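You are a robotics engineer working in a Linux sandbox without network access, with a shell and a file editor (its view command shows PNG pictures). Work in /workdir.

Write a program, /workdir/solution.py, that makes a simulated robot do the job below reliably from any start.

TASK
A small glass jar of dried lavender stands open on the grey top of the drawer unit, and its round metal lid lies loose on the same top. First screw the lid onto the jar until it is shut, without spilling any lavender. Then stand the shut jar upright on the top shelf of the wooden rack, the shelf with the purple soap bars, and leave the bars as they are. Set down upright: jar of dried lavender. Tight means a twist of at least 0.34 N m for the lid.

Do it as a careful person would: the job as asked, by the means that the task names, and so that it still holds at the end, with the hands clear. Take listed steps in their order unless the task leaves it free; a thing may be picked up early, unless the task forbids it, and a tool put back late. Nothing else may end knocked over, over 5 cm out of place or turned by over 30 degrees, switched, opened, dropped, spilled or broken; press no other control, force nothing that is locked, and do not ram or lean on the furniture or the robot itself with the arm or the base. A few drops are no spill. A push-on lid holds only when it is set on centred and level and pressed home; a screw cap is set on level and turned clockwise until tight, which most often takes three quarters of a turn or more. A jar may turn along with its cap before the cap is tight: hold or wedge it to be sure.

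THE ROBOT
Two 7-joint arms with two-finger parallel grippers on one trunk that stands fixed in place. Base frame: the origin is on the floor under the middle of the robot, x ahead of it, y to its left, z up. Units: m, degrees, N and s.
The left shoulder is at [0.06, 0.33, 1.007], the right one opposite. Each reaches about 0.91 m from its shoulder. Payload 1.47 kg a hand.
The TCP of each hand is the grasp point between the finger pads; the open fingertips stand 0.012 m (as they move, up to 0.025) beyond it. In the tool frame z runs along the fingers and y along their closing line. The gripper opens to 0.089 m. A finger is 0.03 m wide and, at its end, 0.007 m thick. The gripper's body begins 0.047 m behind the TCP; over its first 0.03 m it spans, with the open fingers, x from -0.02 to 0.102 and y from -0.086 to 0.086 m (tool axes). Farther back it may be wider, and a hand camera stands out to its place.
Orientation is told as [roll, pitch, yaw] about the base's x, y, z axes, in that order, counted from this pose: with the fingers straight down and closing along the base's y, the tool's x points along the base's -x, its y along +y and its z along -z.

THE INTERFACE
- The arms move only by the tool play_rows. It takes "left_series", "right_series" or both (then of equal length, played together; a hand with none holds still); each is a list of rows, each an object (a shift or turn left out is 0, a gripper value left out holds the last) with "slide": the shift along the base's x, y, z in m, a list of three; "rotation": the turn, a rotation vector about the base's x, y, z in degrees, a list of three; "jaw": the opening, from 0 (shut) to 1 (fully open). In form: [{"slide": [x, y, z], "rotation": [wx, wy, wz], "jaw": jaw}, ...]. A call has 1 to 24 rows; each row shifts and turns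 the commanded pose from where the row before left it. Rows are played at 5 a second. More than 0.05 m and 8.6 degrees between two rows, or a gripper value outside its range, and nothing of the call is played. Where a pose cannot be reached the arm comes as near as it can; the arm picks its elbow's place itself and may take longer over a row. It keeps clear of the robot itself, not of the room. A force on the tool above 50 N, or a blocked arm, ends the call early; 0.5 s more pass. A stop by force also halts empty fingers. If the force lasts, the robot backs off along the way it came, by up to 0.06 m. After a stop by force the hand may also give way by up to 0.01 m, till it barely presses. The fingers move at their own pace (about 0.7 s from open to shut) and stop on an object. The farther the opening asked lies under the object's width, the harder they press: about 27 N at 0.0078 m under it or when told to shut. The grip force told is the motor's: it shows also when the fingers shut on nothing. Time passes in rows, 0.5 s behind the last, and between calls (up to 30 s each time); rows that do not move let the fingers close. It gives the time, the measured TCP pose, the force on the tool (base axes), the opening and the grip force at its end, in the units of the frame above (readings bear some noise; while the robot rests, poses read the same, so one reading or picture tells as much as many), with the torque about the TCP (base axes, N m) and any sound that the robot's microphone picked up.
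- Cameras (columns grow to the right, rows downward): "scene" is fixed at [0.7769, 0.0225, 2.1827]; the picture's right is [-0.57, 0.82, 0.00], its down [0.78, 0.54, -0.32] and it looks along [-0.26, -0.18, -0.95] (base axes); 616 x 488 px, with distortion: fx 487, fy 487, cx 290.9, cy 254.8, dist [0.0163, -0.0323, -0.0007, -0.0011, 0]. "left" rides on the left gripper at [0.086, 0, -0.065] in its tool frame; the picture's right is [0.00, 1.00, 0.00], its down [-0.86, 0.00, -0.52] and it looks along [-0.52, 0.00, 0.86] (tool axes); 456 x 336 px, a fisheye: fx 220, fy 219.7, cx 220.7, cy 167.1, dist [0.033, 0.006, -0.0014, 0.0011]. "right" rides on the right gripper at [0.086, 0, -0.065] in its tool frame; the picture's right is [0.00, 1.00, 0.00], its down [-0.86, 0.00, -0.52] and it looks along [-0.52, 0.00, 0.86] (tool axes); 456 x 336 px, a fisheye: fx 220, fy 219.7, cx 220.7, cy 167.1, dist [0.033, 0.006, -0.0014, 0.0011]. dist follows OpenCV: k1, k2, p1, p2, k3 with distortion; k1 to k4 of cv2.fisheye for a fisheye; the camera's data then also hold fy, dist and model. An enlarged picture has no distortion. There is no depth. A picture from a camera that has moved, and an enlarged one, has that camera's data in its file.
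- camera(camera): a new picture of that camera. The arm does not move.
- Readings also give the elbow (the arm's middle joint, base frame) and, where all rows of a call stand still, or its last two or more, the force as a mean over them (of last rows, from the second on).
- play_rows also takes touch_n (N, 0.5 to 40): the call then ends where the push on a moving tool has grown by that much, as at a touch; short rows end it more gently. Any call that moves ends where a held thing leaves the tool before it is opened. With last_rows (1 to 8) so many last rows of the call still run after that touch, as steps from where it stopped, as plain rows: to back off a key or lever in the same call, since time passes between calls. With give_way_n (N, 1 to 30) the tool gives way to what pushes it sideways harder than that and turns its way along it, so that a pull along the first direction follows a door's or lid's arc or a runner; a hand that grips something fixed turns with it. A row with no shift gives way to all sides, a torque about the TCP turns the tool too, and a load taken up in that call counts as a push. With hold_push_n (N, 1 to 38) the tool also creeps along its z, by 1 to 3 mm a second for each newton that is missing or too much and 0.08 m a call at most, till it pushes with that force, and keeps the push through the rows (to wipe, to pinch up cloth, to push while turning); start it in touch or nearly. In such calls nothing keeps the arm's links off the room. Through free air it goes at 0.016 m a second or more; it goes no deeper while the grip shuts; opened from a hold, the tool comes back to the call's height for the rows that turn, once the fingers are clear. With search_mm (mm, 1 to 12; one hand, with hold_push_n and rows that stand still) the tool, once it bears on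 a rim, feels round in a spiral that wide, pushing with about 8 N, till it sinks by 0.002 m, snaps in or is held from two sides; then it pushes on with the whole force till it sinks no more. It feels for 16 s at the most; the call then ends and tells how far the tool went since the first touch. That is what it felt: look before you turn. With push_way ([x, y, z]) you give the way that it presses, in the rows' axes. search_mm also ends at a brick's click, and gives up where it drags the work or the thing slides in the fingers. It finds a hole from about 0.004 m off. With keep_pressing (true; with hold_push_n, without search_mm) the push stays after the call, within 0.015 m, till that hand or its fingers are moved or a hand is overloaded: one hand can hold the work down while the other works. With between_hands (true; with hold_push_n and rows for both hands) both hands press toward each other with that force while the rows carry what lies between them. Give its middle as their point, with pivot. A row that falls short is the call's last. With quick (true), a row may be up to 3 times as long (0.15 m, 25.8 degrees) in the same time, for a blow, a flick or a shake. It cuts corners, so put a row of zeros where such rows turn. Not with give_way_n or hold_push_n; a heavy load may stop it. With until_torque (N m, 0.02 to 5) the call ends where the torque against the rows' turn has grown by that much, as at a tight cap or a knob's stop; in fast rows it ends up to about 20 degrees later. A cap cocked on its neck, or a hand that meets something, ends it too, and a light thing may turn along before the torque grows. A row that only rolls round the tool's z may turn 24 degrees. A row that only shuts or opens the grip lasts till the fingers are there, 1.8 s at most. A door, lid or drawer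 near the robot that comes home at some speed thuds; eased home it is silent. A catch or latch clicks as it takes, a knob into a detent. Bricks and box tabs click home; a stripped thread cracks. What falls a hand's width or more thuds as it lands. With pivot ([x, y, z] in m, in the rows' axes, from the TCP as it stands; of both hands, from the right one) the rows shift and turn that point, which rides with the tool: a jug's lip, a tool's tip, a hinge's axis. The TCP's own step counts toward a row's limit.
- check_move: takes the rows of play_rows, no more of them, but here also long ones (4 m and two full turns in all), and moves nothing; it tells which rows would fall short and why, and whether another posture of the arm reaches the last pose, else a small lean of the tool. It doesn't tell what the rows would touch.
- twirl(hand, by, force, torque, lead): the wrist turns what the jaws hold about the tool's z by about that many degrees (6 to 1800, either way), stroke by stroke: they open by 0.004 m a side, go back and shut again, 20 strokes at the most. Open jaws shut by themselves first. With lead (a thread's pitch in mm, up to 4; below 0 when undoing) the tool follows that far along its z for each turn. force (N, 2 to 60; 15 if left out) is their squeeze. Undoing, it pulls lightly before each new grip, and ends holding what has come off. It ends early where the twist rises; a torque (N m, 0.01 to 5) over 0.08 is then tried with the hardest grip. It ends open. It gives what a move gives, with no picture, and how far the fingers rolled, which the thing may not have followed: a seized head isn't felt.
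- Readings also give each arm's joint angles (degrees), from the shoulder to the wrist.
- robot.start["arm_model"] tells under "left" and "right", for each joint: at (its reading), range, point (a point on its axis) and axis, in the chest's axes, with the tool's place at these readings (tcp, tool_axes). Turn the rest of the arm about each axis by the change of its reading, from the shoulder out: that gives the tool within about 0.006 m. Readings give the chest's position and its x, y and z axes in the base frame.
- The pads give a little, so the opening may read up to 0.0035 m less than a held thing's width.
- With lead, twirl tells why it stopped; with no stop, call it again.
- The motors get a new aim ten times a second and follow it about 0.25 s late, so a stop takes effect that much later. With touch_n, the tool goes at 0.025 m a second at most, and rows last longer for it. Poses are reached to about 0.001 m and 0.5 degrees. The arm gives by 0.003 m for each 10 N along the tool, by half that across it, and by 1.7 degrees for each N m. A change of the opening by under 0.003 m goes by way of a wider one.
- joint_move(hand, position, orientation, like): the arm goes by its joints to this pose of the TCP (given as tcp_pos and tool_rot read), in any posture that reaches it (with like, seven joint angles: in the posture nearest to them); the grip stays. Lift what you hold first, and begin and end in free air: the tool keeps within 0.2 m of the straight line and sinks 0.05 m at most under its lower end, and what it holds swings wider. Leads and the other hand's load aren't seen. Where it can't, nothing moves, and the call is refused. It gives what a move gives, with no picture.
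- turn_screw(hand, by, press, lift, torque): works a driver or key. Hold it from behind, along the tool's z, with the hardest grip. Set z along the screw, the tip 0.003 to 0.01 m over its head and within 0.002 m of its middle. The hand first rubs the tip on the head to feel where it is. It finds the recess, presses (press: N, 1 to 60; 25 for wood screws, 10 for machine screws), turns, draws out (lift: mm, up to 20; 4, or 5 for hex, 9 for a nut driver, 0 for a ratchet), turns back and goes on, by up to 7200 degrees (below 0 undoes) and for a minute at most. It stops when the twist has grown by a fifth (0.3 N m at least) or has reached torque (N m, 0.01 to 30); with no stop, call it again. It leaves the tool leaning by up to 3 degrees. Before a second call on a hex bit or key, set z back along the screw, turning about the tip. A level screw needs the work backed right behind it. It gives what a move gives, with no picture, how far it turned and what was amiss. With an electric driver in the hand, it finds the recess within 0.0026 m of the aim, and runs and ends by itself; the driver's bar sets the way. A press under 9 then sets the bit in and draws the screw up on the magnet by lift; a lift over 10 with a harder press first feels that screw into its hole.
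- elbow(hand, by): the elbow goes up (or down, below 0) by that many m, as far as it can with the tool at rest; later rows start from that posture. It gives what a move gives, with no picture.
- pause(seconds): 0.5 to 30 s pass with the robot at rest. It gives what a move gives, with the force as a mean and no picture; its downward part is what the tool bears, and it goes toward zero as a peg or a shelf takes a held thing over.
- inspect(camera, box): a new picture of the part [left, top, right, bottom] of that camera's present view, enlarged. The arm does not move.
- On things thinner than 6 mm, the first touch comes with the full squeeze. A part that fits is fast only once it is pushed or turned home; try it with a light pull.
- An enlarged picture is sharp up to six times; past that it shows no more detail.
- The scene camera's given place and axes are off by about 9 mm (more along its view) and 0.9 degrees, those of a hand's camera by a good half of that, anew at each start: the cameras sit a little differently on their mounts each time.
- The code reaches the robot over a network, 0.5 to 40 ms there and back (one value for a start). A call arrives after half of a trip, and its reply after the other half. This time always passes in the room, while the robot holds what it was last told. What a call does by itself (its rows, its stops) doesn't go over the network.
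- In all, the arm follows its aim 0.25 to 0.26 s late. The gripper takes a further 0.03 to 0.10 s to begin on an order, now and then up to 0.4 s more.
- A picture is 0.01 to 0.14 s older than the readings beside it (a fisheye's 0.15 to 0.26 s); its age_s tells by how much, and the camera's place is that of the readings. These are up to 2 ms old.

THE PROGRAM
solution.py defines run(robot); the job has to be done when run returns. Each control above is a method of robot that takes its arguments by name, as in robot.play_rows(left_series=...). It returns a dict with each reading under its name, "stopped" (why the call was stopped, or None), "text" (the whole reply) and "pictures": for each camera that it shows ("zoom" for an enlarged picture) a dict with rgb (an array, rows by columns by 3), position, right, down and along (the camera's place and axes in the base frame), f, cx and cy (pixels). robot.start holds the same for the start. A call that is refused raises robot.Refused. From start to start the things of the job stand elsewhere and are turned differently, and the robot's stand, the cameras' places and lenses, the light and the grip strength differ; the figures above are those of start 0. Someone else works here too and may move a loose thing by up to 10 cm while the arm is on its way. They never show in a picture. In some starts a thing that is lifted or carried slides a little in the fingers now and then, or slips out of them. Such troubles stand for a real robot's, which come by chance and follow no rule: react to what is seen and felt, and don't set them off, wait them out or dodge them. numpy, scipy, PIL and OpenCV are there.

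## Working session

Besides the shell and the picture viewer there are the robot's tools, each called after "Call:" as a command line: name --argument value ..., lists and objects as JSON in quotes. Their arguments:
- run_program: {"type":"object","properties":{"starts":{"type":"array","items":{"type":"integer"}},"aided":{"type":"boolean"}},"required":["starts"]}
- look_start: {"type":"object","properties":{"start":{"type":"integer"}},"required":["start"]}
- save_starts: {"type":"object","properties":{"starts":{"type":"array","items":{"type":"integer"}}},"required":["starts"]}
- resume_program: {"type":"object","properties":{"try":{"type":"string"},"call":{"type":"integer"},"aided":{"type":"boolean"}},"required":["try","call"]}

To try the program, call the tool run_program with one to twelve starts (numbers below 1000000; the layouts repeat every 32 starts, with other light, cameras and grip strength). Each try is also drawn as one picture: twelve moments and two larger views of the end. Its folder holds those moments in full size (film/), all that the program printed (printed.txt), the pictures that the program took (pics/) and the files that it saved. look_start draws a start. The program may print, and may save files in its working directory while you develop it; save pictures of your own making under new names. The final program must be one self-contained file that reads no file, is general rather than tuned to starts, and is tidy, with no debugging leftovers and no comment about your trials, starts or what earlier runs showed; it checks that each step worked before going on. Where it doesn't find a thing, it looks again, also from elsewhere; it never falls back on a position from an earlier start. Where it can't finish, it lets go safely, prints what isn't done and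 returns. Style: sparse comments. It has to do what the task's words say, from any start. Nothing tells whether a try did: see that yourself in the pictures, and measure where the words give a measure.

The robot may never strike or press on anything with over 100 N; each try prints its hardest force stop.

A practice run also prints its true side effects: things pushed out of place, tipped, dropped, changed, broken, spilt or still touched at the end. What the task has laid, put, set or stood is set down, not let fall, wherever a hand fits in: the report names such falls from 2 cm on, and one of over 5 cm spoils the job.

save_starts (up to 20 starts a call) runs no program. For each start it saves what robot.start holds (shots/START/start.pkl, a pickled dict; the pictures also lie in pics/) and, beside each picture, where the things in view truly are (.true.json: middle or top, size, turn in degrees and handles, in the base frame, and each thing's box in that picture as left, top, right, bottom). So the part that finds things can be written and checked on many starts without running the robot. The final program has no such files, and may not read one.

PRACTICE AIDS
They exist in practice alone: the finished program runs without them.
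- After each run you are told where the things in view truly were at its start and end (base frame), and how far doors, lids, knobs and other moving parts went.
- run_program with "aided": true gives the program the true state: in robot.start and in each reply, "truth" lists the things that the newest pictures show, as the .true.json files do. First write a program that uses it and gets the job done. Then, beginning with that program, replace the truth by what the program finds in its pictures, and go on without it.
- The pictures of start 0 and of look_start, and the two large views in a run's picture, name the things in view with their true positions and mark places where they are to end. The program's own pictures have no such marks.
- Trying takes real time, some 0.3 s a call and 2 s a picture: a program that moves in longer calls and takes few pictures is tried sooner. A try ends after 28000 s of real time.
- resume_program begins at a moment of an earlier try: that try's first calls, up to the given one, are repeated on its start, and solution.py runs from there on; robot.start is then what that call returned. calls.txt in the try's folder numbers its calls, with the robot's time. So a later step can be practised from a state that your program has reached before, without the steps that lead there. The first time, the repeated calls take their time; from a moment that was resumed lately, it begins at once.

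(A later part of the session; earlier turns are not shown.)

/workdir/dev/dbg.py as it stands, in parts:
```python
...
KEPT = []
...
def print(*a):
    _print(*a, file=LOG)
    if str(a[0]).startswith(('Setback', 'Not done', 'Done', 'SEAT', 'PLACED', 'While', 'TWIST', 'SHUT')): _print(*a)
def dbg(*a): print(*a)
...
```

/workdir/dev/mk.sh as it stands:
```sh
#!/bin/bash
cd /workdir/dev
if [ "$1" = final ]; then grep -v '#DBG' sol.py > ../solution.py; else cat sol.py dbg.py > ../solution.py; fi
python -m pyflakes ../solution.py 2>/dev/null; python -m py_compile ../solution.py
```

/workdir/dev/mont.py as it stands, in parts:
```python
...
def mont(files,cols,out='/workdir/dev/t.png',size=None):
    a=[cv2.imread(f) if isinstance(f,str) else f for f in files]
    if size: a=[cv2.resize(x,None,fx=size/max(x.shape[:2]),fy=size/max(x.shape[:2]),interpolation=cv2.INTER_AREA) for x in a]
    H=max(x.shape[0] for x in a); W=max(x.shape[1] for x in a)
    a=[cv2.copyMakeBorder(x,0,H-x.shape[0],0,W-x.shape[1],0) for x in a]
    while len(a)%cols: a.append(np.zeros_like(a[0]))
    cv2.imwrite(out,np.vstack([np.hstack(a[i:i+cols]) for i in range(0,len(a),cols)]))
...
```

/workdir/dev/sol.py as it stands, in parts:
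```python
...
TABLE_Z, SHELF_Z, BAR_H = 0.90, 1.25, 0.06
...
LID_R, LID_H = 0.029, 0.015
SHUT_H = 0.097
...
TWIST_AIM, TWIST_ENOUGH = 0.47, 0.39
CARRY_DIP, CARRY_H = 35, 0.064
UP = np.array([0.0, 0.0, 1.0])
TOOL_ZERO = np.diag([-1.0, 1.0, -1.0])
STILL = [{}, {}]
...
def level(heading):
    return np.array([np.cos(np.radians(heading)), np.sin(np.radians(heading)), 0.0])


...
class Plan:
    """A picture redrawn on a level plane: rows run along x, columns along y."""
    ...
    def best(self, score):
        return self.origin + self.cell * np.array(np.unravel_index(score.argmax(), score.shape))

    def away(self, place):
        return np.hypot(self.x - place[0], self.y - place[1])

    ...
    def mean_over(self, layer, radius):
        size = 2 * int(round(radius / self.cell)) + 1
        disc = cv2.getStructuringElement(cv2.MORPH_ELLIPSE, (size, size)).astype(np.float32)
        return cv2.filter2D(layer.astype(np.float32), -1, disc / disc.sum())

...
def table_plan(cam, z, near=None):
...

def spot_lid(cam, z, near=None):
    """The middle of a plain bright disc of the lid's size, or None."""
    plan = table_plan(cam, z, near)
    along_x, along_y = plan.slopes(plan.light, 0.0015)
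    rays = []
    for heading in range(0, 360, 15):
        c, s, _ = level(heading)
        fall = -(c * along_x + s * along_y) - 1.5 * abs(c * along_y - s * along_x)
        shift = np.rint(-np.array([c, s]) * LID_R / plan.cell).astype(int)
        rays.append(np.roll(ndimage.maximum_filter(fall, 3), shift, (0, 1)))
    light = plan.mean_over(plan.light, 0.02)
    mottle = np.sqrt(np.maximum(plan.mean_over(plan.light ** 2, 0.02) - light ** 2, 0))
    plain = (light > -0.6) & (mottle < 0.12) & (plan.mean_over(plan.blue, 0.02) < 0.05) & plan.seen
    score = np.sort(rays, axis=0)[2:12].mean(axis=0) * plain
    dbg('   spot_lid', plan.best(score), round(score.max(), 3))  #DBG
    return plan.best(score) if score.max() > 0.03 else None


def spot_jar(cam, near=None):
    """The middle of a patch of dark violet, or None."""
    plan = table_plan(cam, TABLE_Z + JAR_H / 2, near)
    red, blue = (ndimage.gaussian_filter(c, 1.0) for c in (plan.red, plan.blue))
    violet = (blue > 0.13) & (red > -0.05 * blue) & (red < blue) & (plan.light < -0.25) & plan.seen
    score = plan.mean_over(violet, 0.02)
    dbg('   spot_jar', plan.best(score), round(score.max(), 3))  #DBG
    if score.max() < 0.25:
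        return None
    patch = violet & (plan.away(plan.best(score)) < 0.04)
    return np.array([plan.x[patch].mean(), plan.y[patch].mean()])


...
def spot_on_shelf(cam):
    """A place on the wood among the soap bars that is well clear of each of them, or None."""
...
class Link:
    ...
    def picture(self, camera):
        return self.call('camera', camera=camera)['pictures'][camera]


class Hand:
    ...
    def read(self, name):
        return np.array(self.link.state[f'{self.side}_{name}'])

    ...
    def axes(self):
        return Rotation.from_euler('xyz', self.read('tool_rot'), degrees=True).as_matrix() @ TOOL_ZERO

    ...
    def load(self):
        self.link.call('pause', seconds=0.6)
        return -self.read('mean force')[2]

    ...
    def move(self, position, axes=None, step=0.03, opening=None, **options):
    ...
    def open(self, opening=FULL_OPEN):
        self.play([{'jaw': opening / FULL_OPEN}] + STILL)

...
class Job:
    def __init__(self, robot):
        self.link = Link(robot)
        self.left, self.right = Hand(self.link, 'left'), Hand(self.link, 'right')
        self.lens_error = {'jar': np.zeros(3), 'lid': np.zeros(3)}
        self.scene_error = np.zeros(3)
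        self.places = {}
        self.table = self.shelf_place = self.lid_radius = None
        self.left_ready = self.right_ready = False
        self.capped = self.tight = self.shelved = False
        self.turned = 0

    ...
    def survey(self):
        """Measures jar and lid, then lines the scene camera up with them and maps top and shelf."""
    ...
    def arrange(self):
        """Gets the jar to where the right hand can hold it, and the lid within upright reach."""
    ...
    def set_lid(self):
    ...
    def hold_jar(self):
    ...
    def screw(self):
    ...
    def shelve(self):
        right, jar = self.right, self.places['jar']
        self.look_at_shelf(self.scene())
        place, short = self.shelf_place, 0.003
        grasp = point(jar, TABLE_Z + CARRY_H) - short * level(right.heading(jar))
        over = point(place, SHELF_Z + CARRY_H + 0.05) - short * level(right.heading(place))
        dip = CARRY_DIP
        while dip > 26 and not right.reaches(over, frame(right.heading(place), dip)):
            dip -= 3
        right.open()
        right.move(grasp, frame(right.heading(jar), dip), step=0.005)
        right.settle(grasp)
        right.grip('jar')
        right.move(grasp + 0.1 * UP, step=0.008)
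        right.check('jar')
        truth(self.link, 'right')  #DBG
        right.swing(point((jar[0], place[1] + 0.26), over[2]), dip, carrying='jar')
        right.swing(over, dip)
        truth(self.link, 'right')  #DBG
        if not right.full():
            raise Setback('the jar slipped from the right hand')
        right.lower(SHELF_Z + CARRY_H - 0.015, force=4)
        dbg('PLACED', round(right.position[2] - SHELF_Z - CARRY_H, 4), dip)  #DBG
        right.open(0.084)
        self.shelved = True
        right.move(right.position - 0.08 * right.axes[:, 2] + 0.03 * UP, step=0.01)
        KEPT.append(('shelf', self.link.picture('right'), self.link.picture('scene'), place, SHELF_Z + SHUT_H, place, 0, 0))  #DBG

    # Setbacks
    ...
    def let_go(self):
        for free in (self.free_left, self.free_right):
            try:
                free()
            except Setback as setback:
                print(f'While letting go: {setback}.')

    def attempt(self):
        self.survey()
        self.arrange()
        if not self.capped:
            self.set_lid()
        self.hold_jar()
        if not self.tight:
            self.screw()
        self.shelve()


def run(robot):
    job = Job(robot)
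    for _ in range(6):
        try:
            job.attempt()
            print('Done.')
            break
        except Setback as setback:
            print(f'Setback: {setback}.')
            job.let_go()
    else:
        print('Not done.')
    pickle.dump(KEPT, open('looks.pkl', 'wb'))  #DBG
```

```bash
cd /workdir; ls runs; ls runs/020_start5; cat runs/020_start5/log.txt | cut -c1-220 | head -300; cat dev/vl.py; cat dev/mont.py
```

```text
002_start1
004_start0
005_start5
006_start5
007_start10
008_start5
009_start9
010_start9
011_start9
013_start1
013_start10
013_start15
013_start21
013_start3
013_start5
014_start9
015_start9
016_start9
017_start9
018_start9
019_start9
020_start0
020_start5
020_start9
calls.txt
film
film.png
log.txt
looks.pkl
pics
printed.txt
solution.py
1 j l 2.5 [0.3602, 0.3301, 1.21] [0.2, 0.0, 90.1] [  0 -27   0 102   0 105 -90] w 0.0889 0.1 [-0.2, 0.4, 1.1] [-0.02, 0.02, 0.03]
2 j l 4.9 [0.3599, 0.3303, 1.2096] [0.1, -0.1, -179.8] [  0 -27   0 102   0 105   0] w 0.0889 0.0 [-0.5, -0.2, 0.5] [0.02, -0.03, -0.01]
   spot_lid [0.786 0.05 ] 0.085
4 p l 9.4 [0.7317, 0.0699, 1.0607] [-0.3, 20.1, 158.5] [14 37 12 57 -9 67  3] w 0.0889 0.1 [0.12, -0.45, 0.24] [-0.02, -0.03, 0.03]
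   spot_lid [0.778 0.064] 0.136
6 p l 11.1 [0.6862, 0.0974, 1.0248] [0.0, 10.1, 160.0] [13 32 12 66 -7 72  4] w 0.0889 0.0 [0.03, -0.1, -0.26] [0.0, -0.02, 0.03]
   spot_lid [0.778 0.064] 0.164
   fit lid [0.778 0.064] [0.7768 0.0638] 0.029 0.99
      T jar [0.626, 0.233, 0.946] yaw -91.0 tilt 0 [0.9, 0.993]
      T lid [0.77, 0.064, 0.907] yaw -90.0 tilt 0 [0.9, 0.915]
9 p l 12.5 [0.6863, 0.0994, 1.0392] [0.0, 10.1, 160.0] [13 33 12 64 -7 74  4] w 0.0889 0.0 [-0.08, 0.07, 0.16] [0.01, 0.01, 0.01]
10 p l 14.7 [0.726, 0.1412, 1.0295] [-7.0, 6.9, 114.0] [  7  41  18  52 -12  78 -45] w 0.0889 0.0 [0.35, 0.37, 0.16] [-0.02, 0.02, -0.01]
   spot_lid [0.7748 0.0578] 0.167
   fit lid [0.7748 0.0578] [0.7748 0.0592] 0.029 0.99
      T jar [0.626, 0.233, 0.946] yaw -91.0 tilt 0 [0.9, 0.993]
      T lid [0.77, 0.064, 0.907] yaw -90.0 tilt 0 [0.9, 0.915]
13 p l 15.9 [0.7265, 0.1414, 1.0396] [-7.0, 6.9, 114.0] [  7  42  17  48 -12  81 -45] w 0.0889 0.1 [-0.22, 0.03, 0.11] [0.0, -0.02, 0.01]
14 p l 19.3 [0.6847, 0.0337, 1.03] [6.9, 7.1, -155.2] [24 40  4 52 -4 78 51] w 0.0889 0.0 [-0.06, 0.09, -0.02] [0.02, 0.01, 0.0]
   spot_lid [0.7748 0.0692] 0.16
16 p l 20.5 [0.6838, 0.0333, 1.0404] [6.9, 7.1, -155.3] [24 41  4 50 -4 80 51] w 0.0889 0.1 [-0.08, -0.02, 0.18] [0.0, 0.0, 0.0]
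17 p l 21.6 [0.6872, 0.043, 1.0291] [7.4, 7.2, -154.7] [23 39  4 55 -3 76 51] w 0.0889 0.0 [0.29, -0.06, -0.33] [0.02, 0.0, -0.03]
   spot_lid [0.7748 0.0692] 0.155
   fit lid [0.7748 0.0692] [0.7753 0.0689] 0.0289 0.99
      T jar [0.626, 0.233, 0.946] yaw -91.0 tilt 0 [0.9, 0.993]
      T lid [0.77, 0.064, 0.907] yaw -90.0 tilt 0 [0.9, 0.915]
20 p l 22.9 [0.6871, 0.0434, 1.0397] [7.4, 7.2, -154.7] [23 39  4 52 -3 78 51] w 0.0889 0.0 [-0.06, 0.07, 0.1] [-0.01, -0.01, 0.0]
21 p l 25.0 [0.6825, 0.1048, 1.0245] [-0.4, 9.7, 159.9] [13 31 10 68 -6 72  3] w 0.0889 0.0 [-0.11, 0.27, 0.17] [-0.05, 0.0, -0.04]
   spot_lid [0.7773 0.0629] 0.159
   fit lid [0.7773 0.0629] [0.7774 0.0635] 0.0291 0.99
      T jar [0.626, 0.233, 0.946] yaw -91.0 tilt 0 [0.9, 0.993]
      T lid [0.77, 0.064, 0.907] yaw -90.0 tilt 0 [0.9, 0.915]
calibrate [770.2307  64.2535  -6.6128   1.9608] [ 0.0345 -0.1882  0.1581 -0.1085 -0.1926  0.2968]
   spot_jar [0.638 0.222] 0.751
24 p l 26.5 [0.6833, 0.1042, 1.038] [-0.3, 9.7, 159.9] [13 32 10 65 -6 74  3] w 0.0889 0.0 [-0.18, -0.03, -0.08] [0.02, 0.04, 0.0]
25 p l 28.8 [0.597, 0.2285, 1.1396] [0.2, 20.3, 169.1] [ 4 -2  6 98  1 64 -1] w 0.0889 0.2 [-0.39, 0.04, -0.16] [-0.02, 0.02, 0.03]
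   spot_jar [0.6251 0.2384] 1.0
27 p l 30.6 [0.5555, 0.248, 1.0488] [0.0, -0.2, 170.6] [ 4  5  6 98  0 78  0] w 0.0889 0.1 [-0.06, -0.16, -0.1] [0.01, 0.0, 0.02]
   spot_jar [0.6273 0.239 ] 0.985
   fit jar [0.6293 0.2343] [0.6282 0.2333] 0.0231 0.83
      T jar [0.626, 0.233, 0.946] yaw -91.0 tilt 0 [0.9, 0.993]
      T lid [0.77, 0.064, 0.907] yaw -90.0 tilt 0 [0.9, 0.915]
30 p l 32.0 [0.556, 0.2475, 1.0711] [0.0, -0.2, 170.6] [ 4  5  6 94  0 81  0] w 0.0889 0.0 [-0.02, -0.21, 0.25] [0.01, 0.0, -0.01]
31 p l 34.7 [0.3607, 0.3313, 1.2076] [-0.1, 0.2, 179.7] [ -1 -27   0 102   0 105  -1] w 0.0889 0.3 [-0.35, -0.23, -0.03] [-0.03, -0.01, 0.03]
   spot_lid [0.786 0.05 ] 0.085
   spot_jar [0.638 0.222] 0.748
scene errors [array([-0.0158,  0.0143]), array([-0.0189,  0.0171])]
edge 0.5999999999999999
shelf place [ 0.751 -0.236]
shift jar [0.6282 0.2333] [0.653 0.22 ] [0.653 0.22 ] True [ 0.  0. -1.] [0.9957 0.0931 0.    ]
33 p l 38.4 [0.6261, 0.233, 1.0433] [0.0, -0.1, -174.6] [ 4 20  7 79 -2 82 17] w 0.0889 0.0 [0.61, 0.01, 0.05] [0.01, 0.01, 0.01]
34 p l 39.5 [0.6281, 0.2339, 1.0407] [0.0, -0.1, -174.5] [ 4 20  7 79 -2 81 16] w 0.0889 0.0 [-0.02, -0.22, 0.15] [-0.02, 0.01, 0.03]
35 p l 40.6 [0.629, 0.2327, 1.0392] [0.0, -0.1, -174.6] [ 4 20  7 79 -2 81 17] w 0.0889 0.0 [-0.21, 0.16, -0.1] [0.02, -0.02, 0.01]
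36 p l 44.4 [0.6281, 0.2321, 0.9687] [0.0, -0.1, -174.5] [ 4 21  7 90 -3 70 17] w 0.0889 0.0 [0.04, -0.17, -0.2] [0.03, 0.01, 0.0]
37 p l 45.5 [0.6276, 0.2331, 0.9697] [0.0, -0.1, -174.5] [ 4 21  7 90 -2 70 17] w 0.0889 0.0 [-0.14, -0.35, -0.31] [-0.01, 0.02, 0.03]
38 p l 47.0 [0.6287, 0.2334, 0.97] [0.0, -0.1, -174.5] [ 4 21  7 89 -2 70 17] w 0.0673 28.0 [0.1, 0.22, 0.09] [-0.01, 0.02, -0.02]
39 p l 48.3 [0.6279, 0.2332, 0.9783] [0.0, -0.1, -174.5] [ 4 20  7 88 -2 71 17] w 0.0673 27.5 [0.03, 0.05, -1.57] [-0.01, -0.02, 0.01]
40 p l 49.8 [0.6546, 0.2203, 0.9783] [0.0, -0.2, -174.5] [ 5 27  7 79 -3 74 18] w 0.0673 27.9 [0.04, 0.08, -1.87] [-0.03, -0.02, 0.0]
41 p l 51.0 [0.6534, 0.2196, 0.9776] [0.0, -0.1, -174.6] [ 5 27  7 80 -3 74 18] w 0.0673 28.2 [0.11, -0.23, -1.53] [0.0, 0.0, -0.04]
42 p l 52.5 [0.6523, 0.22, 0.9698] [0.1, -0.1, -174.6] [ 5 26  7 81 -3 73 18] w 0.0673 28.2 [0.3, 0.1, -0.3] [0.01, 0.03, 0.04]
   > stopped in row 5 (left hand): the force on the tool changed by as much as was asked; the commanded pose now lies on the row's line, as far along as the tool got
43 p l 53.8 [0.6529, 0.2194, 0.9697] [0.1, -0.1, -174.6] [ 5 27  7 81 -3 73 18] w 0.0886 0.1 [-0.01, -0.28, 0.03] [0.0, 0.01, 0.01]
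44 p l 55.7 [0.6524, 0.2195, 1.0411] [0.1, 0.1, -175.1] [ 6 27  7 70 -3 84 17] w 0.0886 0.0 [0.04, 0.17, 0.17] [-0.02, 0.03, 0.01]
45 p l 58.2 [0.6129, 0.2793, 1.048] [-0.2, 0.2, 124.8] [ -5  16  13  84  -3  80 -48] w 0.0886 0.0 [0.06, -0.03, -0.3] [-0.03, 0.02, 0.02]
   spot_jar [0.651 0.222] 0.967
   fit jar [0.6525 0.2192] [0.6509 0.2186] 0.0229 0.87
      T jar [0.65, 0.22, 0.946] yaw -91.0 tilt 0 [0.9, 0.993]
      T lid [0.77, 0.064, 0.907] yaw -90.0 tilt 0 [0.9, 0.915]
48 p l 61.7 [0.591, 0.181, 1.0488] [0.0, 0.0, -145.6] [ 9 15  8 85 -2 80 51] w 0.0886 0.0 [-0.07, 0.08, 0.38] [0.01, 0.01, 0.01]
   spot_jar [0.6509 0.2266] 0.994
   fit jar [0.6518 0.2225] [0.6514 0.2215] 0.023 0.94
      T jar [0.65, 0.22, 0.946] yaw -91.0 tilt 0 [0.9, 0.993]
      T lid [0.77, 0.064, 0.907] yaw -90.0 tilt 0 [0.9, 0.915]
51 p l 63.9 [0.5842, 0.2363, 1.0485] [0.2, 0.0, 169.6] [ 2 11  9 90 -2 79  1] w 0.0886 0.2 [-0.33, 0.19, 0.17] [0.0, -0.02, -0.02]
   spot_jar [0.6574 0.2235] 0.985
   fit jar [0.6533 0.2211] [0.652  0.2202] 0.023 0.9
      T jar [0.65, 0.22, 0.946] yaw -91.0 tilt 0 [0.9, 0.993]
      T lid [0.77, 0.064, 0.907] yaw -90.0 tilt 0 [0.9, 0.915]
calibrate [649.7321 220.3894  -2.1318   0.0557] [ 0.1045  0.0595  0.0322  0.1159 -0.1367 -0.1754]
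shift lid [0.7702 0.0643] [0.648 0.094] [0.648 0.094] True [ 0.4932  0.0824 -0.866 ] [0.8542 0.1427 0.5   ]
54 p l 67.2 [0.7583, 0.0601, 1.0398] [-0.1, 30.0, -170.5] [ 23  39   4  59 -23  58  44] w 0.0788 0.1 [0.15, -0.13, -0.3] [-0.02, -0.01, -0.03]
55 p l 68.4 [0.7595, 0.063, 1.0401] [-0.1, 30.0, -170.5] [ 23  39   4  59 -23  58  43] w 0.0788 0.1 [-0.29, -0.03, 0.08] [-0.02, 0.0, -0.02]
56 p l 73.7 [0.7589, 0.0645, 0.93] [-0.1, 30.0, -170.5] [ 23  41   2  74 -26  42  49] w 0.0788 0.1 [-0.1, 0.1, -0.2] [0.01, 0.01, 0.03]
57 p l 74.4 [0.759, 0.0645, 0.9302] [-0.1, 30.0, -170.5] [ 23  41   2  74 -26  42  49] w 0.0788 0.1 [0.39, -0.09, 0.3] [0.04, 0.01, -0.02]
58 p l 75.5 [0.7601, 0.0626, 0.9306] [-0.1, 30.0, -170.5] [ 23  42   2  73 -26  43  49] w 0.0788 0.1 [0.04, -0.24, 0.06] [0.0, -0.01, -0.05]
59 p l 76.7 [0.7593, 0.0623, 0.9287] [-0.1, 30.0, -170.5] [ 23  42   2  73 -26  43  50] w 0.0788 0.2 [0.36, -0.05, 0.07] [0.0, -0.02, 0.02]
60 p l 78.2 [0.7593, 0.0623, 0.9286] [-0.1, 30.0, -170.5] [ 23  42   2  73 -26  43  50] w 0.0566 27.7 [0.16, 0.09, -0.12] [-0.02, -0.01, 0.0]
61 p l 79.5 [0.7585, 0.0617, 0.9366] [-0.1, 30.0, -170.5] [ 24  41   2  73 -26  44  49] w 0.0566 27.3 [-0.12, 0.13, -0.3] [0.0, 0.0, -0.05]
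62 p l 82.6 [0.6382, 0.0924, 0.9359] [-0.1, 30.0, -170.5] [ 26  17  -1 109 -32  32  59] w 0.0566 27.7 [-0.15, 0.03, -0.24] [0.0, 0.0, 0.01]
63 p l 83.7 [0.6373, 0.0921, 0.9367] [-0.1, 30.0, -170.5] [ 26  17  -1 109 -32  33  59] w 0.0566 28.1 [0.06, -0.13, 0.03] [-0.01, 0.01, -0.03]
64 p l 85.3 [0.6368, 0.0933, 0.9284] [-0.1, 30.0, -170.5] [ 26  18  -1 110 -33  32  60] w 0.0566 28.1 [-0.6, -0.3, 0.2] [-0.02, 0.01, 0.01]
   > stopped in row 5 (left hand): the force on the tool changed by as much as was asked; the commanded pose now lies on the row's line, as far along as the tool got
65 p l 86.8 [0.6368, 0.0933, 0.9284] [-0.1, 30.0, -170.5] [ 26  18  -1 110 -33  32  60] w 0.0791 0.1 [0.2, -0.16, 0.12] [0.03, 0.01, -0.01]
66 p l 89.4 [0.6372, 0.0929, 1.0402] [-0.1, 30.0, -170.5] [ 26  11   2 101 -25  46  50] w 0.0791 0.1 [-0.02, -0.03, -0.18] [-0.02, 0.0, 0.0]
67 p l 91.5 [0.585, 0.1204, 1.0405] [0.2, -0.2, 157.8] [16 18  6 82 -2 80  1] w 0.0791 0.1 [-0.57, 0.28, 0.08] [-0.02, 0.0, 0.0]
   spot_lid [0.646 0.094] 0.119
   fit lid [0.646 0.094] [0.648  0.0957] 0.0287 0.98
      T jar [0.65, 0.22, 0.946] yaw -91.0 tilt 0 [0.9, 0.993]
      T lid [0.648, 0.095, 0.907] yaw -90.0 tilt 0 [0.9, 0.915]
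70 p l 93.1 [0.6464, 0.0962, 1.0396] [-0.2, 0.0, 143.4] [ 17  35   8  56  -5  89 -13] w 0.0791 0.1 [-0.04, -0.1, 0.06] [0.01, 0.01, -0.03]
71 p l 94.2 [0.6476, 0.0959, 1.0399] [-0.1, 0.0, 143.4] [ 17  36   8  56  -5  89 -13] w 0.0791 0.1 [-0.07, -0.18, -0.15] [-0.05, 0.04, -0.01]
72 p l 99.6 [0.6485, 0.0954, 0.926] [-0.2, 0.0, 143.4] [ 16  35   8  76  -5  70 -12] w 0.0791 0.1 [-0.4, -0.7, -0.4] [0.0, 0.01, 0.02]
73 p l 100.3 [0.6485, 0.0954, 0.926] [-0.1, 0.0, 143.4] [ 16  35   8  76  -5  70 -12] w 0.0791 0.1 [0.06, -0.25, 0.0] [0.03, 0.0, 0.01]
74 p l 101.4 [0.6481, 0.0965, 0.9261] [-0.1, 0.0, 143.5] [ 16  34   8  76  -5  70 -12] w 0.0791 0.2 [-0.24, -0.23, 0.35] [0.02, 0.02, 0.01]
75 p l 102.5 [0.6486, 0.0956, 0.9241] [-0.1, 0.0, 143.4] [ 16  35   8  76  -5  70 -12] w 0.0791 0.0 [0.26, 0.29, 0.32] [0.0, -0.04, -0.01]
76 p l 104.0 [0.6486, 0.0957, 0.9241] [-0.1, 0.0, 143.0] [ 16  35   8  76  -5  70 -12] w 0.0572 27.7 [0.01, -0.16, -0.07] [-0.03, 0.01, 0.0]
77 p l 106.6 [0.6464, 0.0957, 1.0401] [-0.1, 0.0, 143.0] [ 17  35   8  56  -5  89 -13] w 0.0572 27.6 [0.05, 0.27, 0.13] [0.05, 0.01, 0.01]
78 p l 108.7 [0.5826, 0.2364, 1.0465] [0.2, 0.2, 169.5] [ 8 10  2 92  0 78  0] w 0.0572 27.7 [0.08, -0.08, -0.13] [0.02, -0.02, 0.01]
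   spot_jar [0.6477 0.2264] 0.979
   fit jar [0.6508 0.2218] [0.6498 0.2207] 0.0229 0.9
      T jar [0.65, 0.22, 0.946] yaw -91.0 tilt 0 [0.9, 0.993]
      T lid [0.582, 0.236, 1.03] yaw -63.0 tilt 0 [1.022, 1.038]
81 p l 111.1 [0.6524, 0.2193, 1.0432] [0.1, -0.1, -137.0] [13 27 -3 69  2 84 53] w 0.0572 27.3 [-0.07, -0.24, -0.33] [0.01, -0.02, 0.01]
82 p l 112.2 [0.649, 0.2223, 1.0277] [0.1, -0.1, -137.0] [13 25 -3 73  2 81 52] w 0.0572 27.9 [0.04, 0.08, -0.25] [-0.01, 0.02, 0.01]
83 p l 113.3 [0.6509, 0.221, 1.0236] [-0.4, 0.0, -137.0] [13 26 -3 73  1 82 53] w 0.0572 27.7 [-0.03, -0.22, -0.11] [-0.02, -0.02, 0.04]
      T jar [0.65, 0.22, 0.946] yaw -91.0 tilt 0 [0.9, 0.993]
      T lid [0.65, 0.221, 1.007] yaw -10.0 tilt 0 [1.0, 1.015]
85 p l 115.5 [0.6498, 0.22, 1.0084] [-0.3, 0.0, -137.0] [13 26 -3 76  1 79 53] w 0.0572 28.2 [0.0, 0.2, 0.4] [-0.06, -0.02, 0.06]
   > stopped in row 8 (left hand): the force on the tool changed by as much as was asked; the commanded pose now lies on the row's line, as far along as the tool got
SEAT 0 -8.7
86 p l 117.2 [0.6498, 0.22, 1.0133] [-0.4, 0.0, -137.0] [13 26 -3 75  1 80 53] w 0.0572 27.8 [0.3, 0.05, -2.0] [0.02, 0.03, 0.03]
88 p l 119.7 [0.6503, 0.22, 1.0084] [-0.3, 0.0, -137.0] [13 26 -3 76  1 79 53] w 0.0572 28.0 [0.2, 0.2, -0.3] [0.0, -0.04, 0.02]
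   > stopped in row 5 (left hand): the force on the tool changed by as much as was asked; the commanded pose now lies on the row's line, as far along as the tool got
      T jar [0.65, 0.22, 0.947] yaw -91.0 tilt 0 [0.9, 0.993]
      T lid [0.65, 0.22, 0.992] yaw -10.0 tilt 0 [0.984, 1.0]
90 p r 122.5 [0.3307, -0.0777, 1.1981] [0.0, 0.0, 0.0] [  66  -16  -18   94   -5  101 -132] w 0.0885 0.1 [0.31, 0.82, 0.11] [0.01, 0.0, 0.01]
91 j r 125.8 [0.3301, -0.0776, 1.1498] [-0.1, 0.0, -136.9] [ 43 -19   0 106   0  93   0] w 0.0885 0.1 [0.2, -0.1, -0.4] [0.06, 0.0, -0.01]
92 j r 126.9 [0.3853, -0.0263, 1.1357] [0.1, 14.9, -136.9] [ 43 -18   0 112   0  71   0] w 0.0885 0.1 [0.2, -0.9, 0.3] [-0.03, -0.03, -0.01]
93 j r 128.2 [0.4411, 0.0255, 1.1209] [0.1, 29.7, -136.8] [ 42 -14   0 118   0  46   0] w 0.0885 0.0 [0.4, -0.2, -0.4] [-0.01, -0.04, 0.02]
94 j r 129.4 [0.4961, 0.0774, 1.1065] [0.1, 44.7, -136.7] [ 42  -5   1 120   0  20   0] w 0.0885 0.1 [-0.2, 0.0, 0.0] [0.04, -0.02, -0.02]
95 j r 130.6 [0.5522, 0.1285, 1.0928] [0.2, 59.5, -137.0] [ 43   9   0 116  -4  -5   4] w 0.0885 0.1 [0.6, -0.2, -0.1] [-0.03, 0.02, -0.01]
96 j r 131.8 [0.5669, 0.1418, 1.0352] [0.6, 70.8, -136.5] [ 44  22  -1 119   0 -31   0] w 0.0885 0.0 [-1.1, -0.5, -0.3] [-0.01, 0.01, 0.02]
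97 j r 133.0 [0.5808, 0.1561, 0.9785] [1.8, 82.0, -135.2] [ 43  39   0 112   0 -53   0] w 0.0885 0.0 [0.4, 0.4, 0.0] [-0.01, 0.04, -0.03]
98 p r 134.3 [0.604, 0.1743, 0.9506] [-1.7, 82.2, -138.7] [ 43  47   0 103   0 -52   0] w 0.0885 0.1 [0.11, 0.36, 0.13] [0.01, 0.01, -0.02]
99 p r 135.4 [0.6026, 0.1768, 0.9546] [-1.7, 82.2, -138.7] [ 43  47   0 103   0 -52   0] w 0.0885 0.0 [-0.07, 0.03, 0.11] [0.0, 0.01, -0.01]
100 p r 136.6 [0.6027, 0.1767, 0.9544] [-1.7, 82.2, -138.7] [ 43  47   0 103   0 -52   0] w 0.0885 0.0 [-0.06, -0.11, -0.05] [0.0, -0.02, 0.01]
101 p r 139.9 [0.6454, 0.2146, 0.9437] [0.8, 81.7, -136.2] [ 43  56   0  86   0 -44   0] w 0.0885 0.0 [0.03, 0.13, -0.09] [-0.01, 0.0, -0.02]
102 p r 141.0 [0.6466, 0.2174, 0.9455] [0.9, 81.7, -136.2] [ 43  56   0  85   0 -43   0] w 0.0885 0.3 [-0.11, -0.09, -0.07] [0.0, 0.02, -0.03]
103 p r 142.1 [0.646, 0.2159, 0.9441] [0.8, 81.7, -136.2] [ 43  56   0  86   0 -44   0] w 0.0885 0.0 [0.03, -0.16, -0.04] [0.0, -0.02, 0.03]
104 p r 143.7 [0.6457, 0.2157, 0.944] [0.7, 81.7, -136.3] [ 43  56   0  86   0 -44   0] w 0.0653 27.8 [-0.46, 0.07, -0.24] [0.01, 0.05, 0.0]
      T jar [0.65, 0.22, 0.947] yaw -92.0 tilt 0 [0.9, 0.993]
      T lid [0.65, 0.22, 0.992] yaw -10.0 tilt 0 [0.984, 1.0]
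106 p l 146.2 [0.6503, 0.2197, 1.0078] [-0.2, 0.0, 173.3] [ 8 26  4 76 -2 78  5] w 0.0572 27.9 [0.9, 0.0, 1.5] [-0.01, -0.01, 0.07]
turned 49.699999999999996 False
107 p l 147.5 [0.6503, 0.2197, 1.0069] [-0.2, 0.0, 173.2] [ 8 26  4 77 -2 78  5] w 0.0721 0.1 [0.17, -0.25, 0.06] [-0.01, -0.01, 0.02]
108 p l 151.0 [0.65, 0.2201, 1.0026] [0.0, -0.1, -87.0] [ 18  26 -10  77   5  77 101] w 0.0721 0.0 [-0.25, -0.12, -0.11] [0.0, 0.01, -0.03]
109 p l 152.4 [0.6503, 0.2202, 1.0029] [0.1, -0.1, -87.0] [ 18  26 -10  77   5  77 101] w 0.0565 27.7 [0.45, 0.19, 0.16] [-0.01, -0.01, 0.0]
110 p l 156.9 [0.6503, 0.2196, 1.0016] [0.1, 0.2, 173.0] [ 8 25  4 78 -2 77  5] w 0.0565 27.8 [1.1, -2.9, 3.1] [0.03, -0.28, 0.04]
turned 149.70000000000002 False
111 p l 158.2 [0.6498, 0.2204, 0.9998] [0.0, 0.2, 173.0] [ 8 25  4 78 -2 76  4] w 0.0715 0.1 [0.48, -0.02, 0.44] [0.0, 0.0, -0.05]
112 p l 161.7 [0.6494, 0.2193, 1.0025] [-0.1, -0.2, -87.1] [ 18  26 -10  77   5  77 101] w 0.0715 0.0 [-0.28, 0.25, -0.07] [0.01, 0.01, -0.03]
113 p l 163.2 [0.6495, 0.2194, 1.0031] [0.2, -0.1, -87.1] [ 18  25 -10  78   5  77 101] w 0.0569 27.3 [1.6, 0.3, -0.02] [0.03, 0.0, -0.04]
114 p l 168.0 [0.6499, 0.2187, 1.0019] [0.1, 0.0, 173.6] [ 8 26  4 77 -2 77  5] w 0.0569 28.3 [0.4, -1.0, 0.5] [0.15, -0.29, -0.08]
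   > stopped in row 20 (left hand): the torque grew by the amount asked; the commanded pose is now the measured one
turned 249.00000000000006 True
115 p l 169.4 [0.65, 0.2189, 1.0019] [0.0, 0.0, 173.6] [ 8 25  4 77 -2 77  5] w 0.0724 0.1 [0.11, -0.04, 0.0] [-0.03, 0.0, 0.01]
116 p l 172.9 [0.6494, 0.2203, 1.0033] [0.2, -0.2, -86.9] [ 18  25 -10  78   5  77 101] w 0.0724 0.0 [-0.06, 0.04, 0.17] [-0.01, 0.01, 0.02]
117 p l 174.2 [0.6496, 0.2204, 1.0035] [0.3, -0.2, -86.9] [ 18  25 -10  78   5  77 101] w 0.0577 28.4 [0.3, 0.08, 0.1] [0.02, 0.0, 0.02]
118 p l 175.1 [0.6499, 0.2204, 1.0036] [0.3, -0.1, -89.5] [ 18  25 -10  78   4  77  98] w 0.0577 27.4 [-0.1, -0.4, -0.3] [-0.05, -0.02, 0.27]
twist [-0.05   0.005  0.195] [ 0.0075  0.0175 -0.2175]
123 p l 180.1 [0.65, 0.2205, 1.0036] [0.3, -0.1, -92.5] [ 18  25 -10  78   4  77  96] w 0.0577 28.0 [-1.0, 0.5, -0.8] [-0.03, 0.08, 0.33]
twist [-0.0075  0.0025  0.26  ] [-0.0125  0.0025 -0.2575]
128 p l 185.1 [0.6499, 0.2203, 1.0036] [0.3, -0.1, -95.1] [17 25 -9 78  4 77 93] w 0.0577 27.8 [0.9, 0.6, 0.2] [0.0, -0.1, 0.42]
twist [-0.0225 -0.0775  0.3075] [-0.0225  0.0175 -0.3125]
133 p l 190.1 [0.6495, 0.2204, 1.0035] [0.3, 0.0, -98.0] [17 25 -9 78  4 77 90] w 0.0577 27.4 [2.3, -0.5, 1.2] [-0.18, -0.07, 0.44]
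twist [-0.085  -0.105   0.4125] [ 0.0175 -0.0225 -0.4225]
138 p l 195.1 [0.6499, 0.2202, 1.0035] [0.2, -0.1, -100.9] [17 25 -8 78  4 77 87] w 0.0577 27.7 [1.4, -1.3, -0.2] [0.0, -0.18, 0.51]
twist [ 0.025  -0.1575  0.555 ] [-0.05    0.0275 -0.525 ]
TWIST 0.54 249
143 p l 200.7 [0.6496, 0.2202, 1.004] [-0.1, 0.2, -102.0] [17 26 -8 77  4 78 87] w 0.0785 0.0 [0.26, 0.03, -0.48] [0.0, 0.01, 0.02]
144 p l 202.2 [0.6491, 0.2201, 1.039] [-0.1, 0.2, -102.0] [17 26 -8 71  4 84 87] w 0.0785 0.0 [-0.02, 0.11, 0.06] [-0.02, 0.01, 0.0]
145 p l 205.6 [0.5828, 0.2354, 1.1242] [0.3, -0.1, 169.5] [ 9 13  2 75  0 92  0] w 0.0785 0.1 [0.08, 0.29, -0.08] [0.01, -0.02, 0.0]
   spot_lid [0.6499 0.2157] 0.076
   fit lid [0.6499 0.2157] [0.6497 0.2189] 0.0285 0.89
      T jar [0.65, 0.219, 0.946] yaw -93.0 tilt 0 [0.9, 0.993]
      T lid [0.65, 0.219, 0.989] yaw 88.0 tilt 0 [0.982, 0.997]
SHUT -4.0
148 p l 208.4 [0.3582, 0.329, 1.2092] [-0.3, -0.2, 179.8] [  4 -27  -2 102  -1 105   2] w 0.0785 0.0 [-0.63, -0.03, -0.09] [0.0, 0.02, 0.04]
shelf place [ 0.751 -0.236]
150 p r 209.8 [0.6461, 0.2151, 0.9441] [0.7, 81.7, -136.7] [ 43  56   0  86   1 -44   0] w 0.0888 0.0 [0.06, -0.08, 0.01] [0.01, 0.03, -0.02]
151 p r 211.7 [0.6484, 0.2167, 0.9648] [-0.2, 54.8, -137.1] [42 42  0 84  1 -2 -1] w 0.0888 0.0 [-0.49, 0.17, -0.26] [0.02, 0.01, -0.03]
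152 p r 212.8 [0.6471, 0.2164, 0.9641] [-0.3, 54.9, -137.1] [43 42  0 85  1 -2 -1] w 0.0888 0.1 [-0.09, 0.26, 0.05] [0.01, -0.03, -0.02]
153 p r 214.4 [0.6471, 0.2165, 0.9641] [-0.2, 54.9, -137.1] [43 42  0 85  1 -2 -1] w 0.0656 27.6 [-0.03, 0.24, 0.05] [-0.03, 0.01, 0.01]
154 p r 217.9 [0.6469, 0.2171, 1.0632] [-0.3, 54.9, -137.1] [43 36  0 79  0 11  0] w 0.0656 27.7 [0.2, -0.37, -1.69] [0.01, -0.02, 0.02]
      T jar [0.65, 0.22, 1.046] yaw -93.0 tilt 0 [0.999, 1.092]
      T lid [0.65, 0.22, 1.088] yaw 88.0 tilt 0 [1.081, 1.096]
156 j r 218.8 [0.651, 0.1773, 1.121] [-0.3, 54.6, -139.3] [40 28  0 81  1 16 -1] w 0.0656 28.1 [-0.5, 0.3, -2.5] [0.02, -0.05, -0.04]
157 j r 220.4 [0.6542, 0.139, 1.1816] [-0.2, 54.8, -141.9] [39 22 -1 80  1 23  0] w 0.0656 28.3 [-0.1, -0.2, -1.7] [0.02, -0.01, -0.01]
158 j r 221.4 [0.6548, 0.0995, 1.2437] [-0.1, 55.1, -144.3] [37 18 -2 76  1 31  0] w 0.0656 27.7 [-0.7, -0.4, -1.6] [-0.04, 0.03, -0.01]
159 j r 223.1 [0.6533, 0.0618, 1.3023] [0.0, 55.0, -146.5] [35 16 -2 69  1 40 -1] w 0.0656 28.6 [0.5, -0.1, -1.6] [-0.01, 0.03, 0.01]
160 j r 224.8 [0.6501, 0.0248, 1.3628] [0.1, 55.1, -148.8] [33 17 -3 57  2 51 -1] w 0.0656 28.0 [0.5, -0.4, -2.1] [-0.01, -0.02, -0.02]
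161 j r 225.9 [0.7127, -0.1003, 1.3624] [0.3, 54.9, -160.5] [19 18  0 55  0 52  0] w 0.0656 27.9 [-0.3, -0.3, -1.2] [0.03, 0.01, 0.03]
162 j r 227.0 [0.7484, -0.237, 1.3627] [-0.3, 55.1, -172.5] [10 19 -4 54  2 52 -1] w 0.0656 28.0 [-0.1, -0.2, -1.8] [-0.03, 0.03, 0.01]
      T jar [0.752, -0.236, 1.345] yaw -128.0 tilt 0 [1.298, 1.392]
      T lid [0.752, -0.236, 1.388] yaw 52.0 tilt 0 [1.38, 1.395]
164 p r 231.5 [0.7485, -0.237, 1.3139] [-0.3, 55.0, -172.4] [11 13 -4 71  2 41 -1] w 0.0656 28.1 [-0.4, 0.0, -0.4] [0.0, 0.03, -0.01]
   > stopped in row 20 (right hand): the force on the tool changed by as much as was asked; the commanded pose now lies on the row's line, as far along as the tool got
PLACED -0.0001 35
165 p r 233.5 [0.7485, -0.2372, 1.3155] [-0.3, 55.1, -172.4] [11 13 -4 71  2 41 -1] w 0.0839 0.0 [0.06, 0.05, 0.09] [-0.01, -0.01, -0.01]
166 p r 236.7 [0.6826, -0.2441, 1.3901] [-0.3, 55.0, -172.4] [11  5 -4 68  1 52  0] w 0.0839 0.1 [0.0, 0.42, -0.1] [0.02, -0.02, 0.01]
Done.
import sys,pickle,glob
from sol import *
import sol
sol.dbg=lambda *a:None
from mont import mont
ims=[]
for f in sys.argv[2:]:
    for kind,cam,zoom,found,top,middle,radius,strength in pickle.load(open(f'../runs/{f}/looks.pkl','rb')):
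        if sys.argv[1] not in ('all',kind): continue
        p=Plan(zoom,middle,0.04,top,0.0002); im=p.rgb.astype(np.uint8)[:,:,::-1].copy()
        for k in range(24): cv2.circle(im,tuple((200+level(k*15)[:2]*radius/0.0002).astype(int).tolist()),1,(0,0,255),-1)
        cv2.putText(im,f'{f} {radius:.4f} {strength:.2f}',(5,15),0,0.5,(0,0,255),1)
        ims.append(im); print(kind,zoom['position'],zoom['along'],cam['position'],zoom['f'],zoom['cx'],zoom['cy'],zoom['rgb'].shape)
mont(ims,min(4,len(ims)))
import sys,cv2,numpy as np
def mont(files,cols,out='/workdir/dev/t.png',size=None):
    a=[cv2.imread(f) if isinstance(f,str) else f for f in files]
    if size: a=[cv2.resize(x,None,fx=size/max(x.shape[:2]),fy=size/max(x.shape[:2]),interpolation=cv2.INTER_AREA) for x in a]
    H=max(x.shape[0] for x in a); W=max(x.shape[1] for x in a)
    a=[cv2.copyMakeBorder(x,0,H-x.shape[0],0,W-x.shape[1],0) for x in a]
    while len(a)%cols: a.append(np.zeros_like(a[0]))
    cv2.imwrite(out,np.vstack([np.hstack(a[i:i+cols]) for i in range(0,len(a),cols)]))
if __name__=='__main__':
    c=sys.argv[1].split(':'); mont(sys.argv[2:],int(c[0]),size=int(c[1]) if len(c)>1 else None)
```

```bash
cd /workdir/dev; cat > vs.py <<'EOF'
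import sys,pickle
from sol import *
import sol
sol.dbg=lambda *a:None
from mont import mont
ims=[]
for f in sys.argv[1:]:
    for kind,cam,scene,place,top,*_ in pickle.load(open(f'../runs/{f}/looks.pkl','rb')):
        if kind!='shelf': continue
        ims.append(cam['rgb'][:,:,::-1].copy())
        for c in (cam,scene):
            p=Plan(c,place,0.12,top,0.0007); ims.append(p.rgb.astype(np.uint8)[:,:,::-1].copy())
mont(ims,3)
EOF
python vs.py 020_start0 020_start5 020_start9; grep -h '>' ../runs/020_start*/log.txt | cut -c1-150 | sort | uniq -c | sort -rn | head -30
```

```text
      5    > stopped in row 5 (left hand): the force on the tool changed by as much as was asked; the commanded pose now lies on the row's line, as far along 
      3    > stopped in row 4 (left hand): the force on the tool changed by as much as was asked; the commanded pose now lies on the row's line, as far along 
      3    > stopped in row 20 (left hand): the torque grew by the amount asked; the commanded pose is now the measured one
      2    > stopped in row 20 (right hand): the force on the tool changed by as much as was asked; the commanded pose now lies on the row's line, as far alon
      1    > stopped in row 8 (left hand): the force on the tool changed by as much as was asked; the commanded pose now lies on the row's line, as far along 
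      1    > stopped in row 7 (left hand): the force on the tool changed by as much as was asked; the commanded pose now lies on the row's line, as far along 
      1    > stopped in row 3 (left hand): the force on the tool changed by as much as was asked; the commanded pose now lies on the row's line, as far along 
      1    > stopped in row 2 (left hand): the force on the tool changed by as much as was asked; the commanded pose now lies on the row's line, as far along 
      1    > stopped in row 19 (right hand): the force on the tool changed by as much as was asked; the commanded pose now lies on the row's line, as far alon
```

View /workdir/dev/t.png

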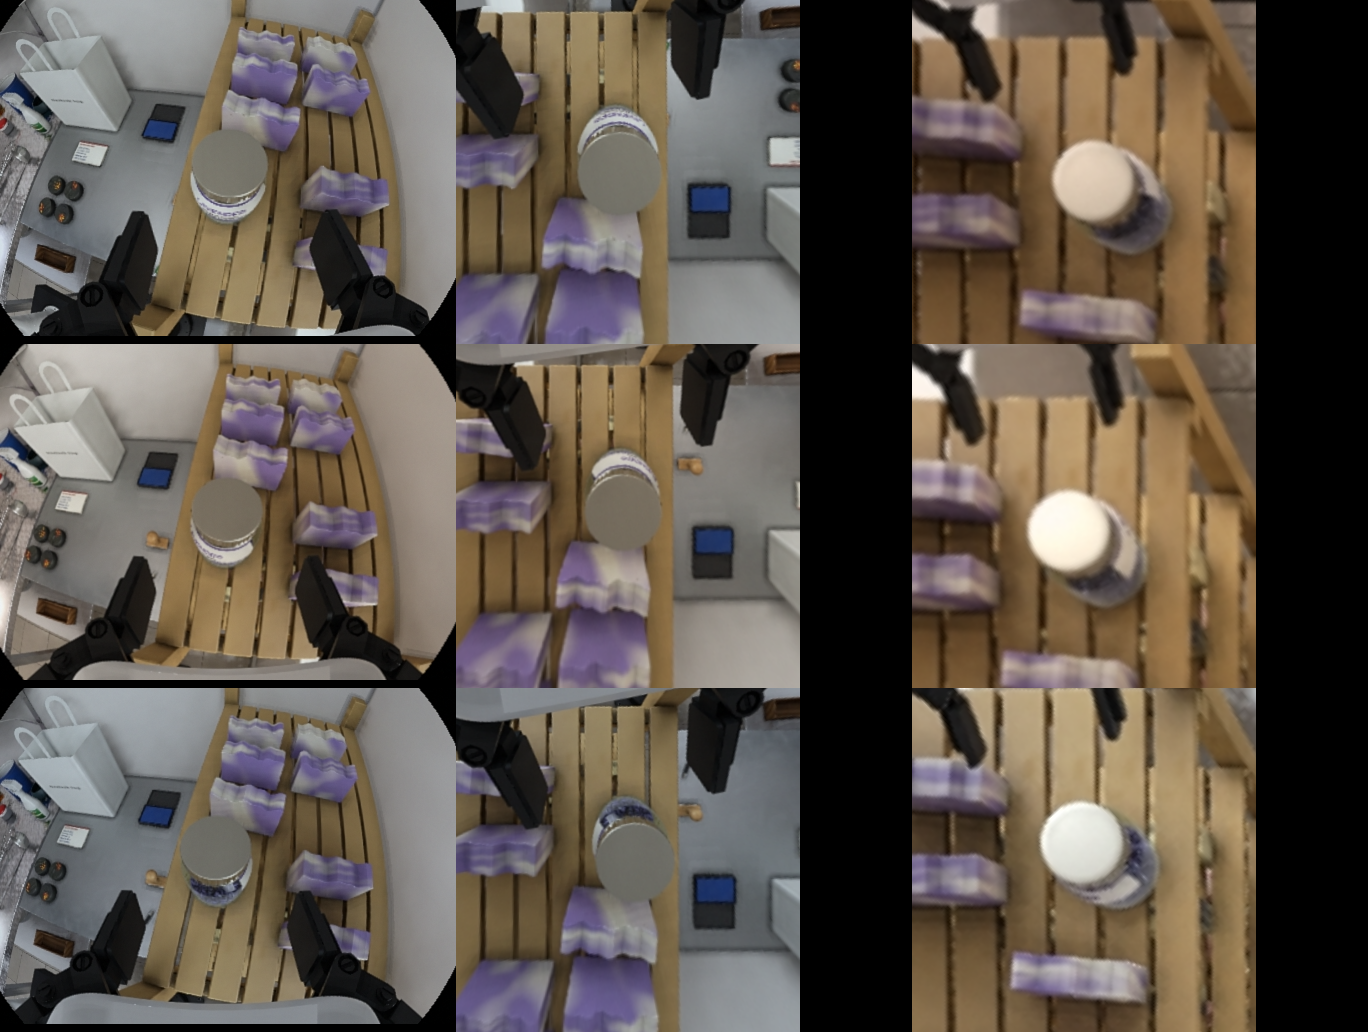

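```bash
cd /workdir/dev; cp sol.py sol_v2.py; python - <<'EOF'
s=open('sol.py').read()
old=s[s.index('def spot_lid(cam, z, near=None):'):s.index('def spot_jar(cam, near=None):')]
new='''def disc_score(plan, layers, signed):
    """How well each cell is ringed by the outline of a plain disc of the lid's size."""
    slopes = [plan.slopes(layer, 0.0015) for layer in layers]
    rays = []
    for heading in range(0, 360, 15):
        c, s, _ = level(heading)
        falls = [(-(c * x + s * y) if signed else abs(c * x + s * y)) - 1.5 * abs(c * y - s * x) for x, y in slopes]
        shift = np.rint(-np.array([c, s]) * LID_R / plan.cell).astype(int)
        rays.append(np.roll(ndimage.maximum_filter(np.max(falls, axis=0), 3), shift, (0, 1)))
    variance = plan.mean_over(plan.light ** 2, 0.02) - plan.mean_over(plan.light, 0.02) ** 2
    return np.sort(rays, axis=0)[2:12].mean(axis=0) * (variance < 0.12 ** 2) * plan.seen


def spot_lid(cam, z, near=None):
    """The middle of a bright disc on the grey top, or None."""
    plan = table_plan(cam, z, near)
    grey = (plan.mean_over(plan.light, 0.02) > -0.6) & (plan.mean_over(plan.blue, 0.02) < 0.05)
    score = disc_score(plan, [plan.light], signed=True) * grey
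    dbg('   spot_lid', plan.best(score), round(score.max(), 3))  #DBG
    return plan.best(score) if score.max() > 0.03 else None


def shows_jar_on_shelf(cam, place):
    """Whether a lid lies level near the place, at the height of a standing jar."""
    plan = Plan(cam, place, 0.09, SHELF_Z + SHUT_H, 0.002)
    score = disc_score(plan, [plan.light, plan.blue], signed=False) * (plan.away(place) < 0.05)
    dbg('   on shelf', plan.best(score), round(score.max(), 3))  #DBG
    return score.max() > 0.03


'''
s=s.replace(old,new)
open('sol.py','w').write(s)
EOF
cat > ts.py <<'EOF'
import sys,pickle,glob
from sol import *
import sol
sol.dbg=print
for f in ['020_start0','020_start5','020_start9']:
    for kind,cam,scene,place,top,*_ in pickle.load(open(f'../runs/{f}/looks.pkl','rb')):
        if kind!='shelf': continue
        print(f,place); shows_jar_on_shelf(cam,place); shows_jar_on_shelf(scene,place)
out=[]
sol.dbg=lambda *a: out.append(a[-1]) if 'on shelf' in a[0] else None
for f in sorted(glob.glob('../shots/*/start.pkl')):
    st=pickle.load(open(f,'rb')); cam=st['pictures']['scene']
    p=spot_on_shelf(cam); shows_jar_on_shelf(cam,p)
print(sorted(out))
EOF
python ts.py
```

```text
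020_start0 [ 0.559 -0.233]
   on shelf [ 0.557 -0.241] 0.086
   on shelf [ 0.565 -0.229] 0.219
020_start5 [ 0.751 -0.236]
   on shelf [ 0.747 -0.24 ] 0.1
   on shelf [ 0.763 -0.248] 0.214
020_start9 [ 0.559 -0.236]
   on shelf [ 0.559 -0.23 ] 0.08
   on shelf [ 0.545 -0.24 ] 0.217
[np.float64(0.0), np.float64(0.0), np.float64(0.0), np.float64(0.0), np.float64(0.0), np.float64(0.0), np.float64(0.0), np.float64(-0.0), np.float64(0.0), np.float64(0.0), np.float64(0.0), np.float64(0.0), np.float64(0.0), np.float64(0.0), np.float64(0.0), np.float64(0.0), np.float64(0.0), np.float64(0.0), np.float64(0.0), np.float64(0.0), np.float64(0.0), np.float64(0.0), np.float64(0.0), np.float64(-0.0), np.float64(0.0), np.float64(0.0), np.float64(0.0), np.float64(0.0), np.float64(0.0), np.float64(0.002), np.float64(0.004), np.float64(0.004), np.float64(0.004), np.float64(0.004), np.float64(0.005), np.float64(0.005), np.float64(0.005), np.float64(0.006), np.float64(0.006), np.float64(0.006), np.float64(0.006), np.float64(0.006), np.float64(0.006), np.float64(0.007), np.float64(0.007), np.float64(0.008), np.float64(0.009), np.float64(0.009), np.float64(0.01), np.float64(0.01), np.float64(0.01), np.float64(0.011)]
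```

```bash
cd /workdir/dev; python - <<'EOF'
s=open('sol.py').read()
old=s[s.index('    def attempt(self):'):]
new='''    def attempt(self):
        self.survey()
        self.arrange()
        if not self.capped:
            self.set_lid()
        self.hold_jar()
        if not self.tight:
            self.screw()
        self.shelve()


def run(robot):
    job = Job(robot)
    done = False
    for _ in range(ATTEMPTS):
        try:
            job.attempt()
        except Setback as setback:
            print(f'Setback: {setback}.')
            job.let_go()
        done = job.tight and job.jar_on_shelf()
        if done or job.released:
            break
    pickle.dump(KEPT, open('looks.pkl', 'wb'))  #DBG
    if done:
        print('Done: the lid is tight and the jar stands on the top shelf.')
    elif job.tight:
        print('Not done: the lid is tight, but the jar is not seen standing on the top shelf.')
    else:
        print('Not done: the lid is not screwed tight, and the jar is not on the top shelf.')
'''
s=s.replace(old,new)
s=s.replace("self.capped = self.tight = self.shelved = False","self.capped = self.tight = self.released = False")
s=s.replace("""        self.shelved = True
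        right.move(right.position - 0.08 * right.axes[:, 2] + 0.03 * UP, step=0.01)
        KEPT.append(('shelf', self.link.picture('right'), self.link.picture('scene'), place, SHELF_Z + SHUT_H, place, 0, 0))  #DBG
""","""        self.released = True
        right.move(right.position - 0.08 * right.axes[:, 2] + 0.03 * UP, step=0.01)

    def jar_on_shelf(self):
        return any(shows_jar_on_shelf(self.link.picture(camera), self.shelf_place) for camera in ('scene', 'right'))
""")
s=s.replace("CARRY_DIP, CARRY_H = 35, 0.064\n","CARRY_DIP, CARRY_H = 35, 0.064\nATTEMPTS = 6\n")
open('sol.py','w').write(s)
EOF
./mk.sh
```

```text
(no output)
```

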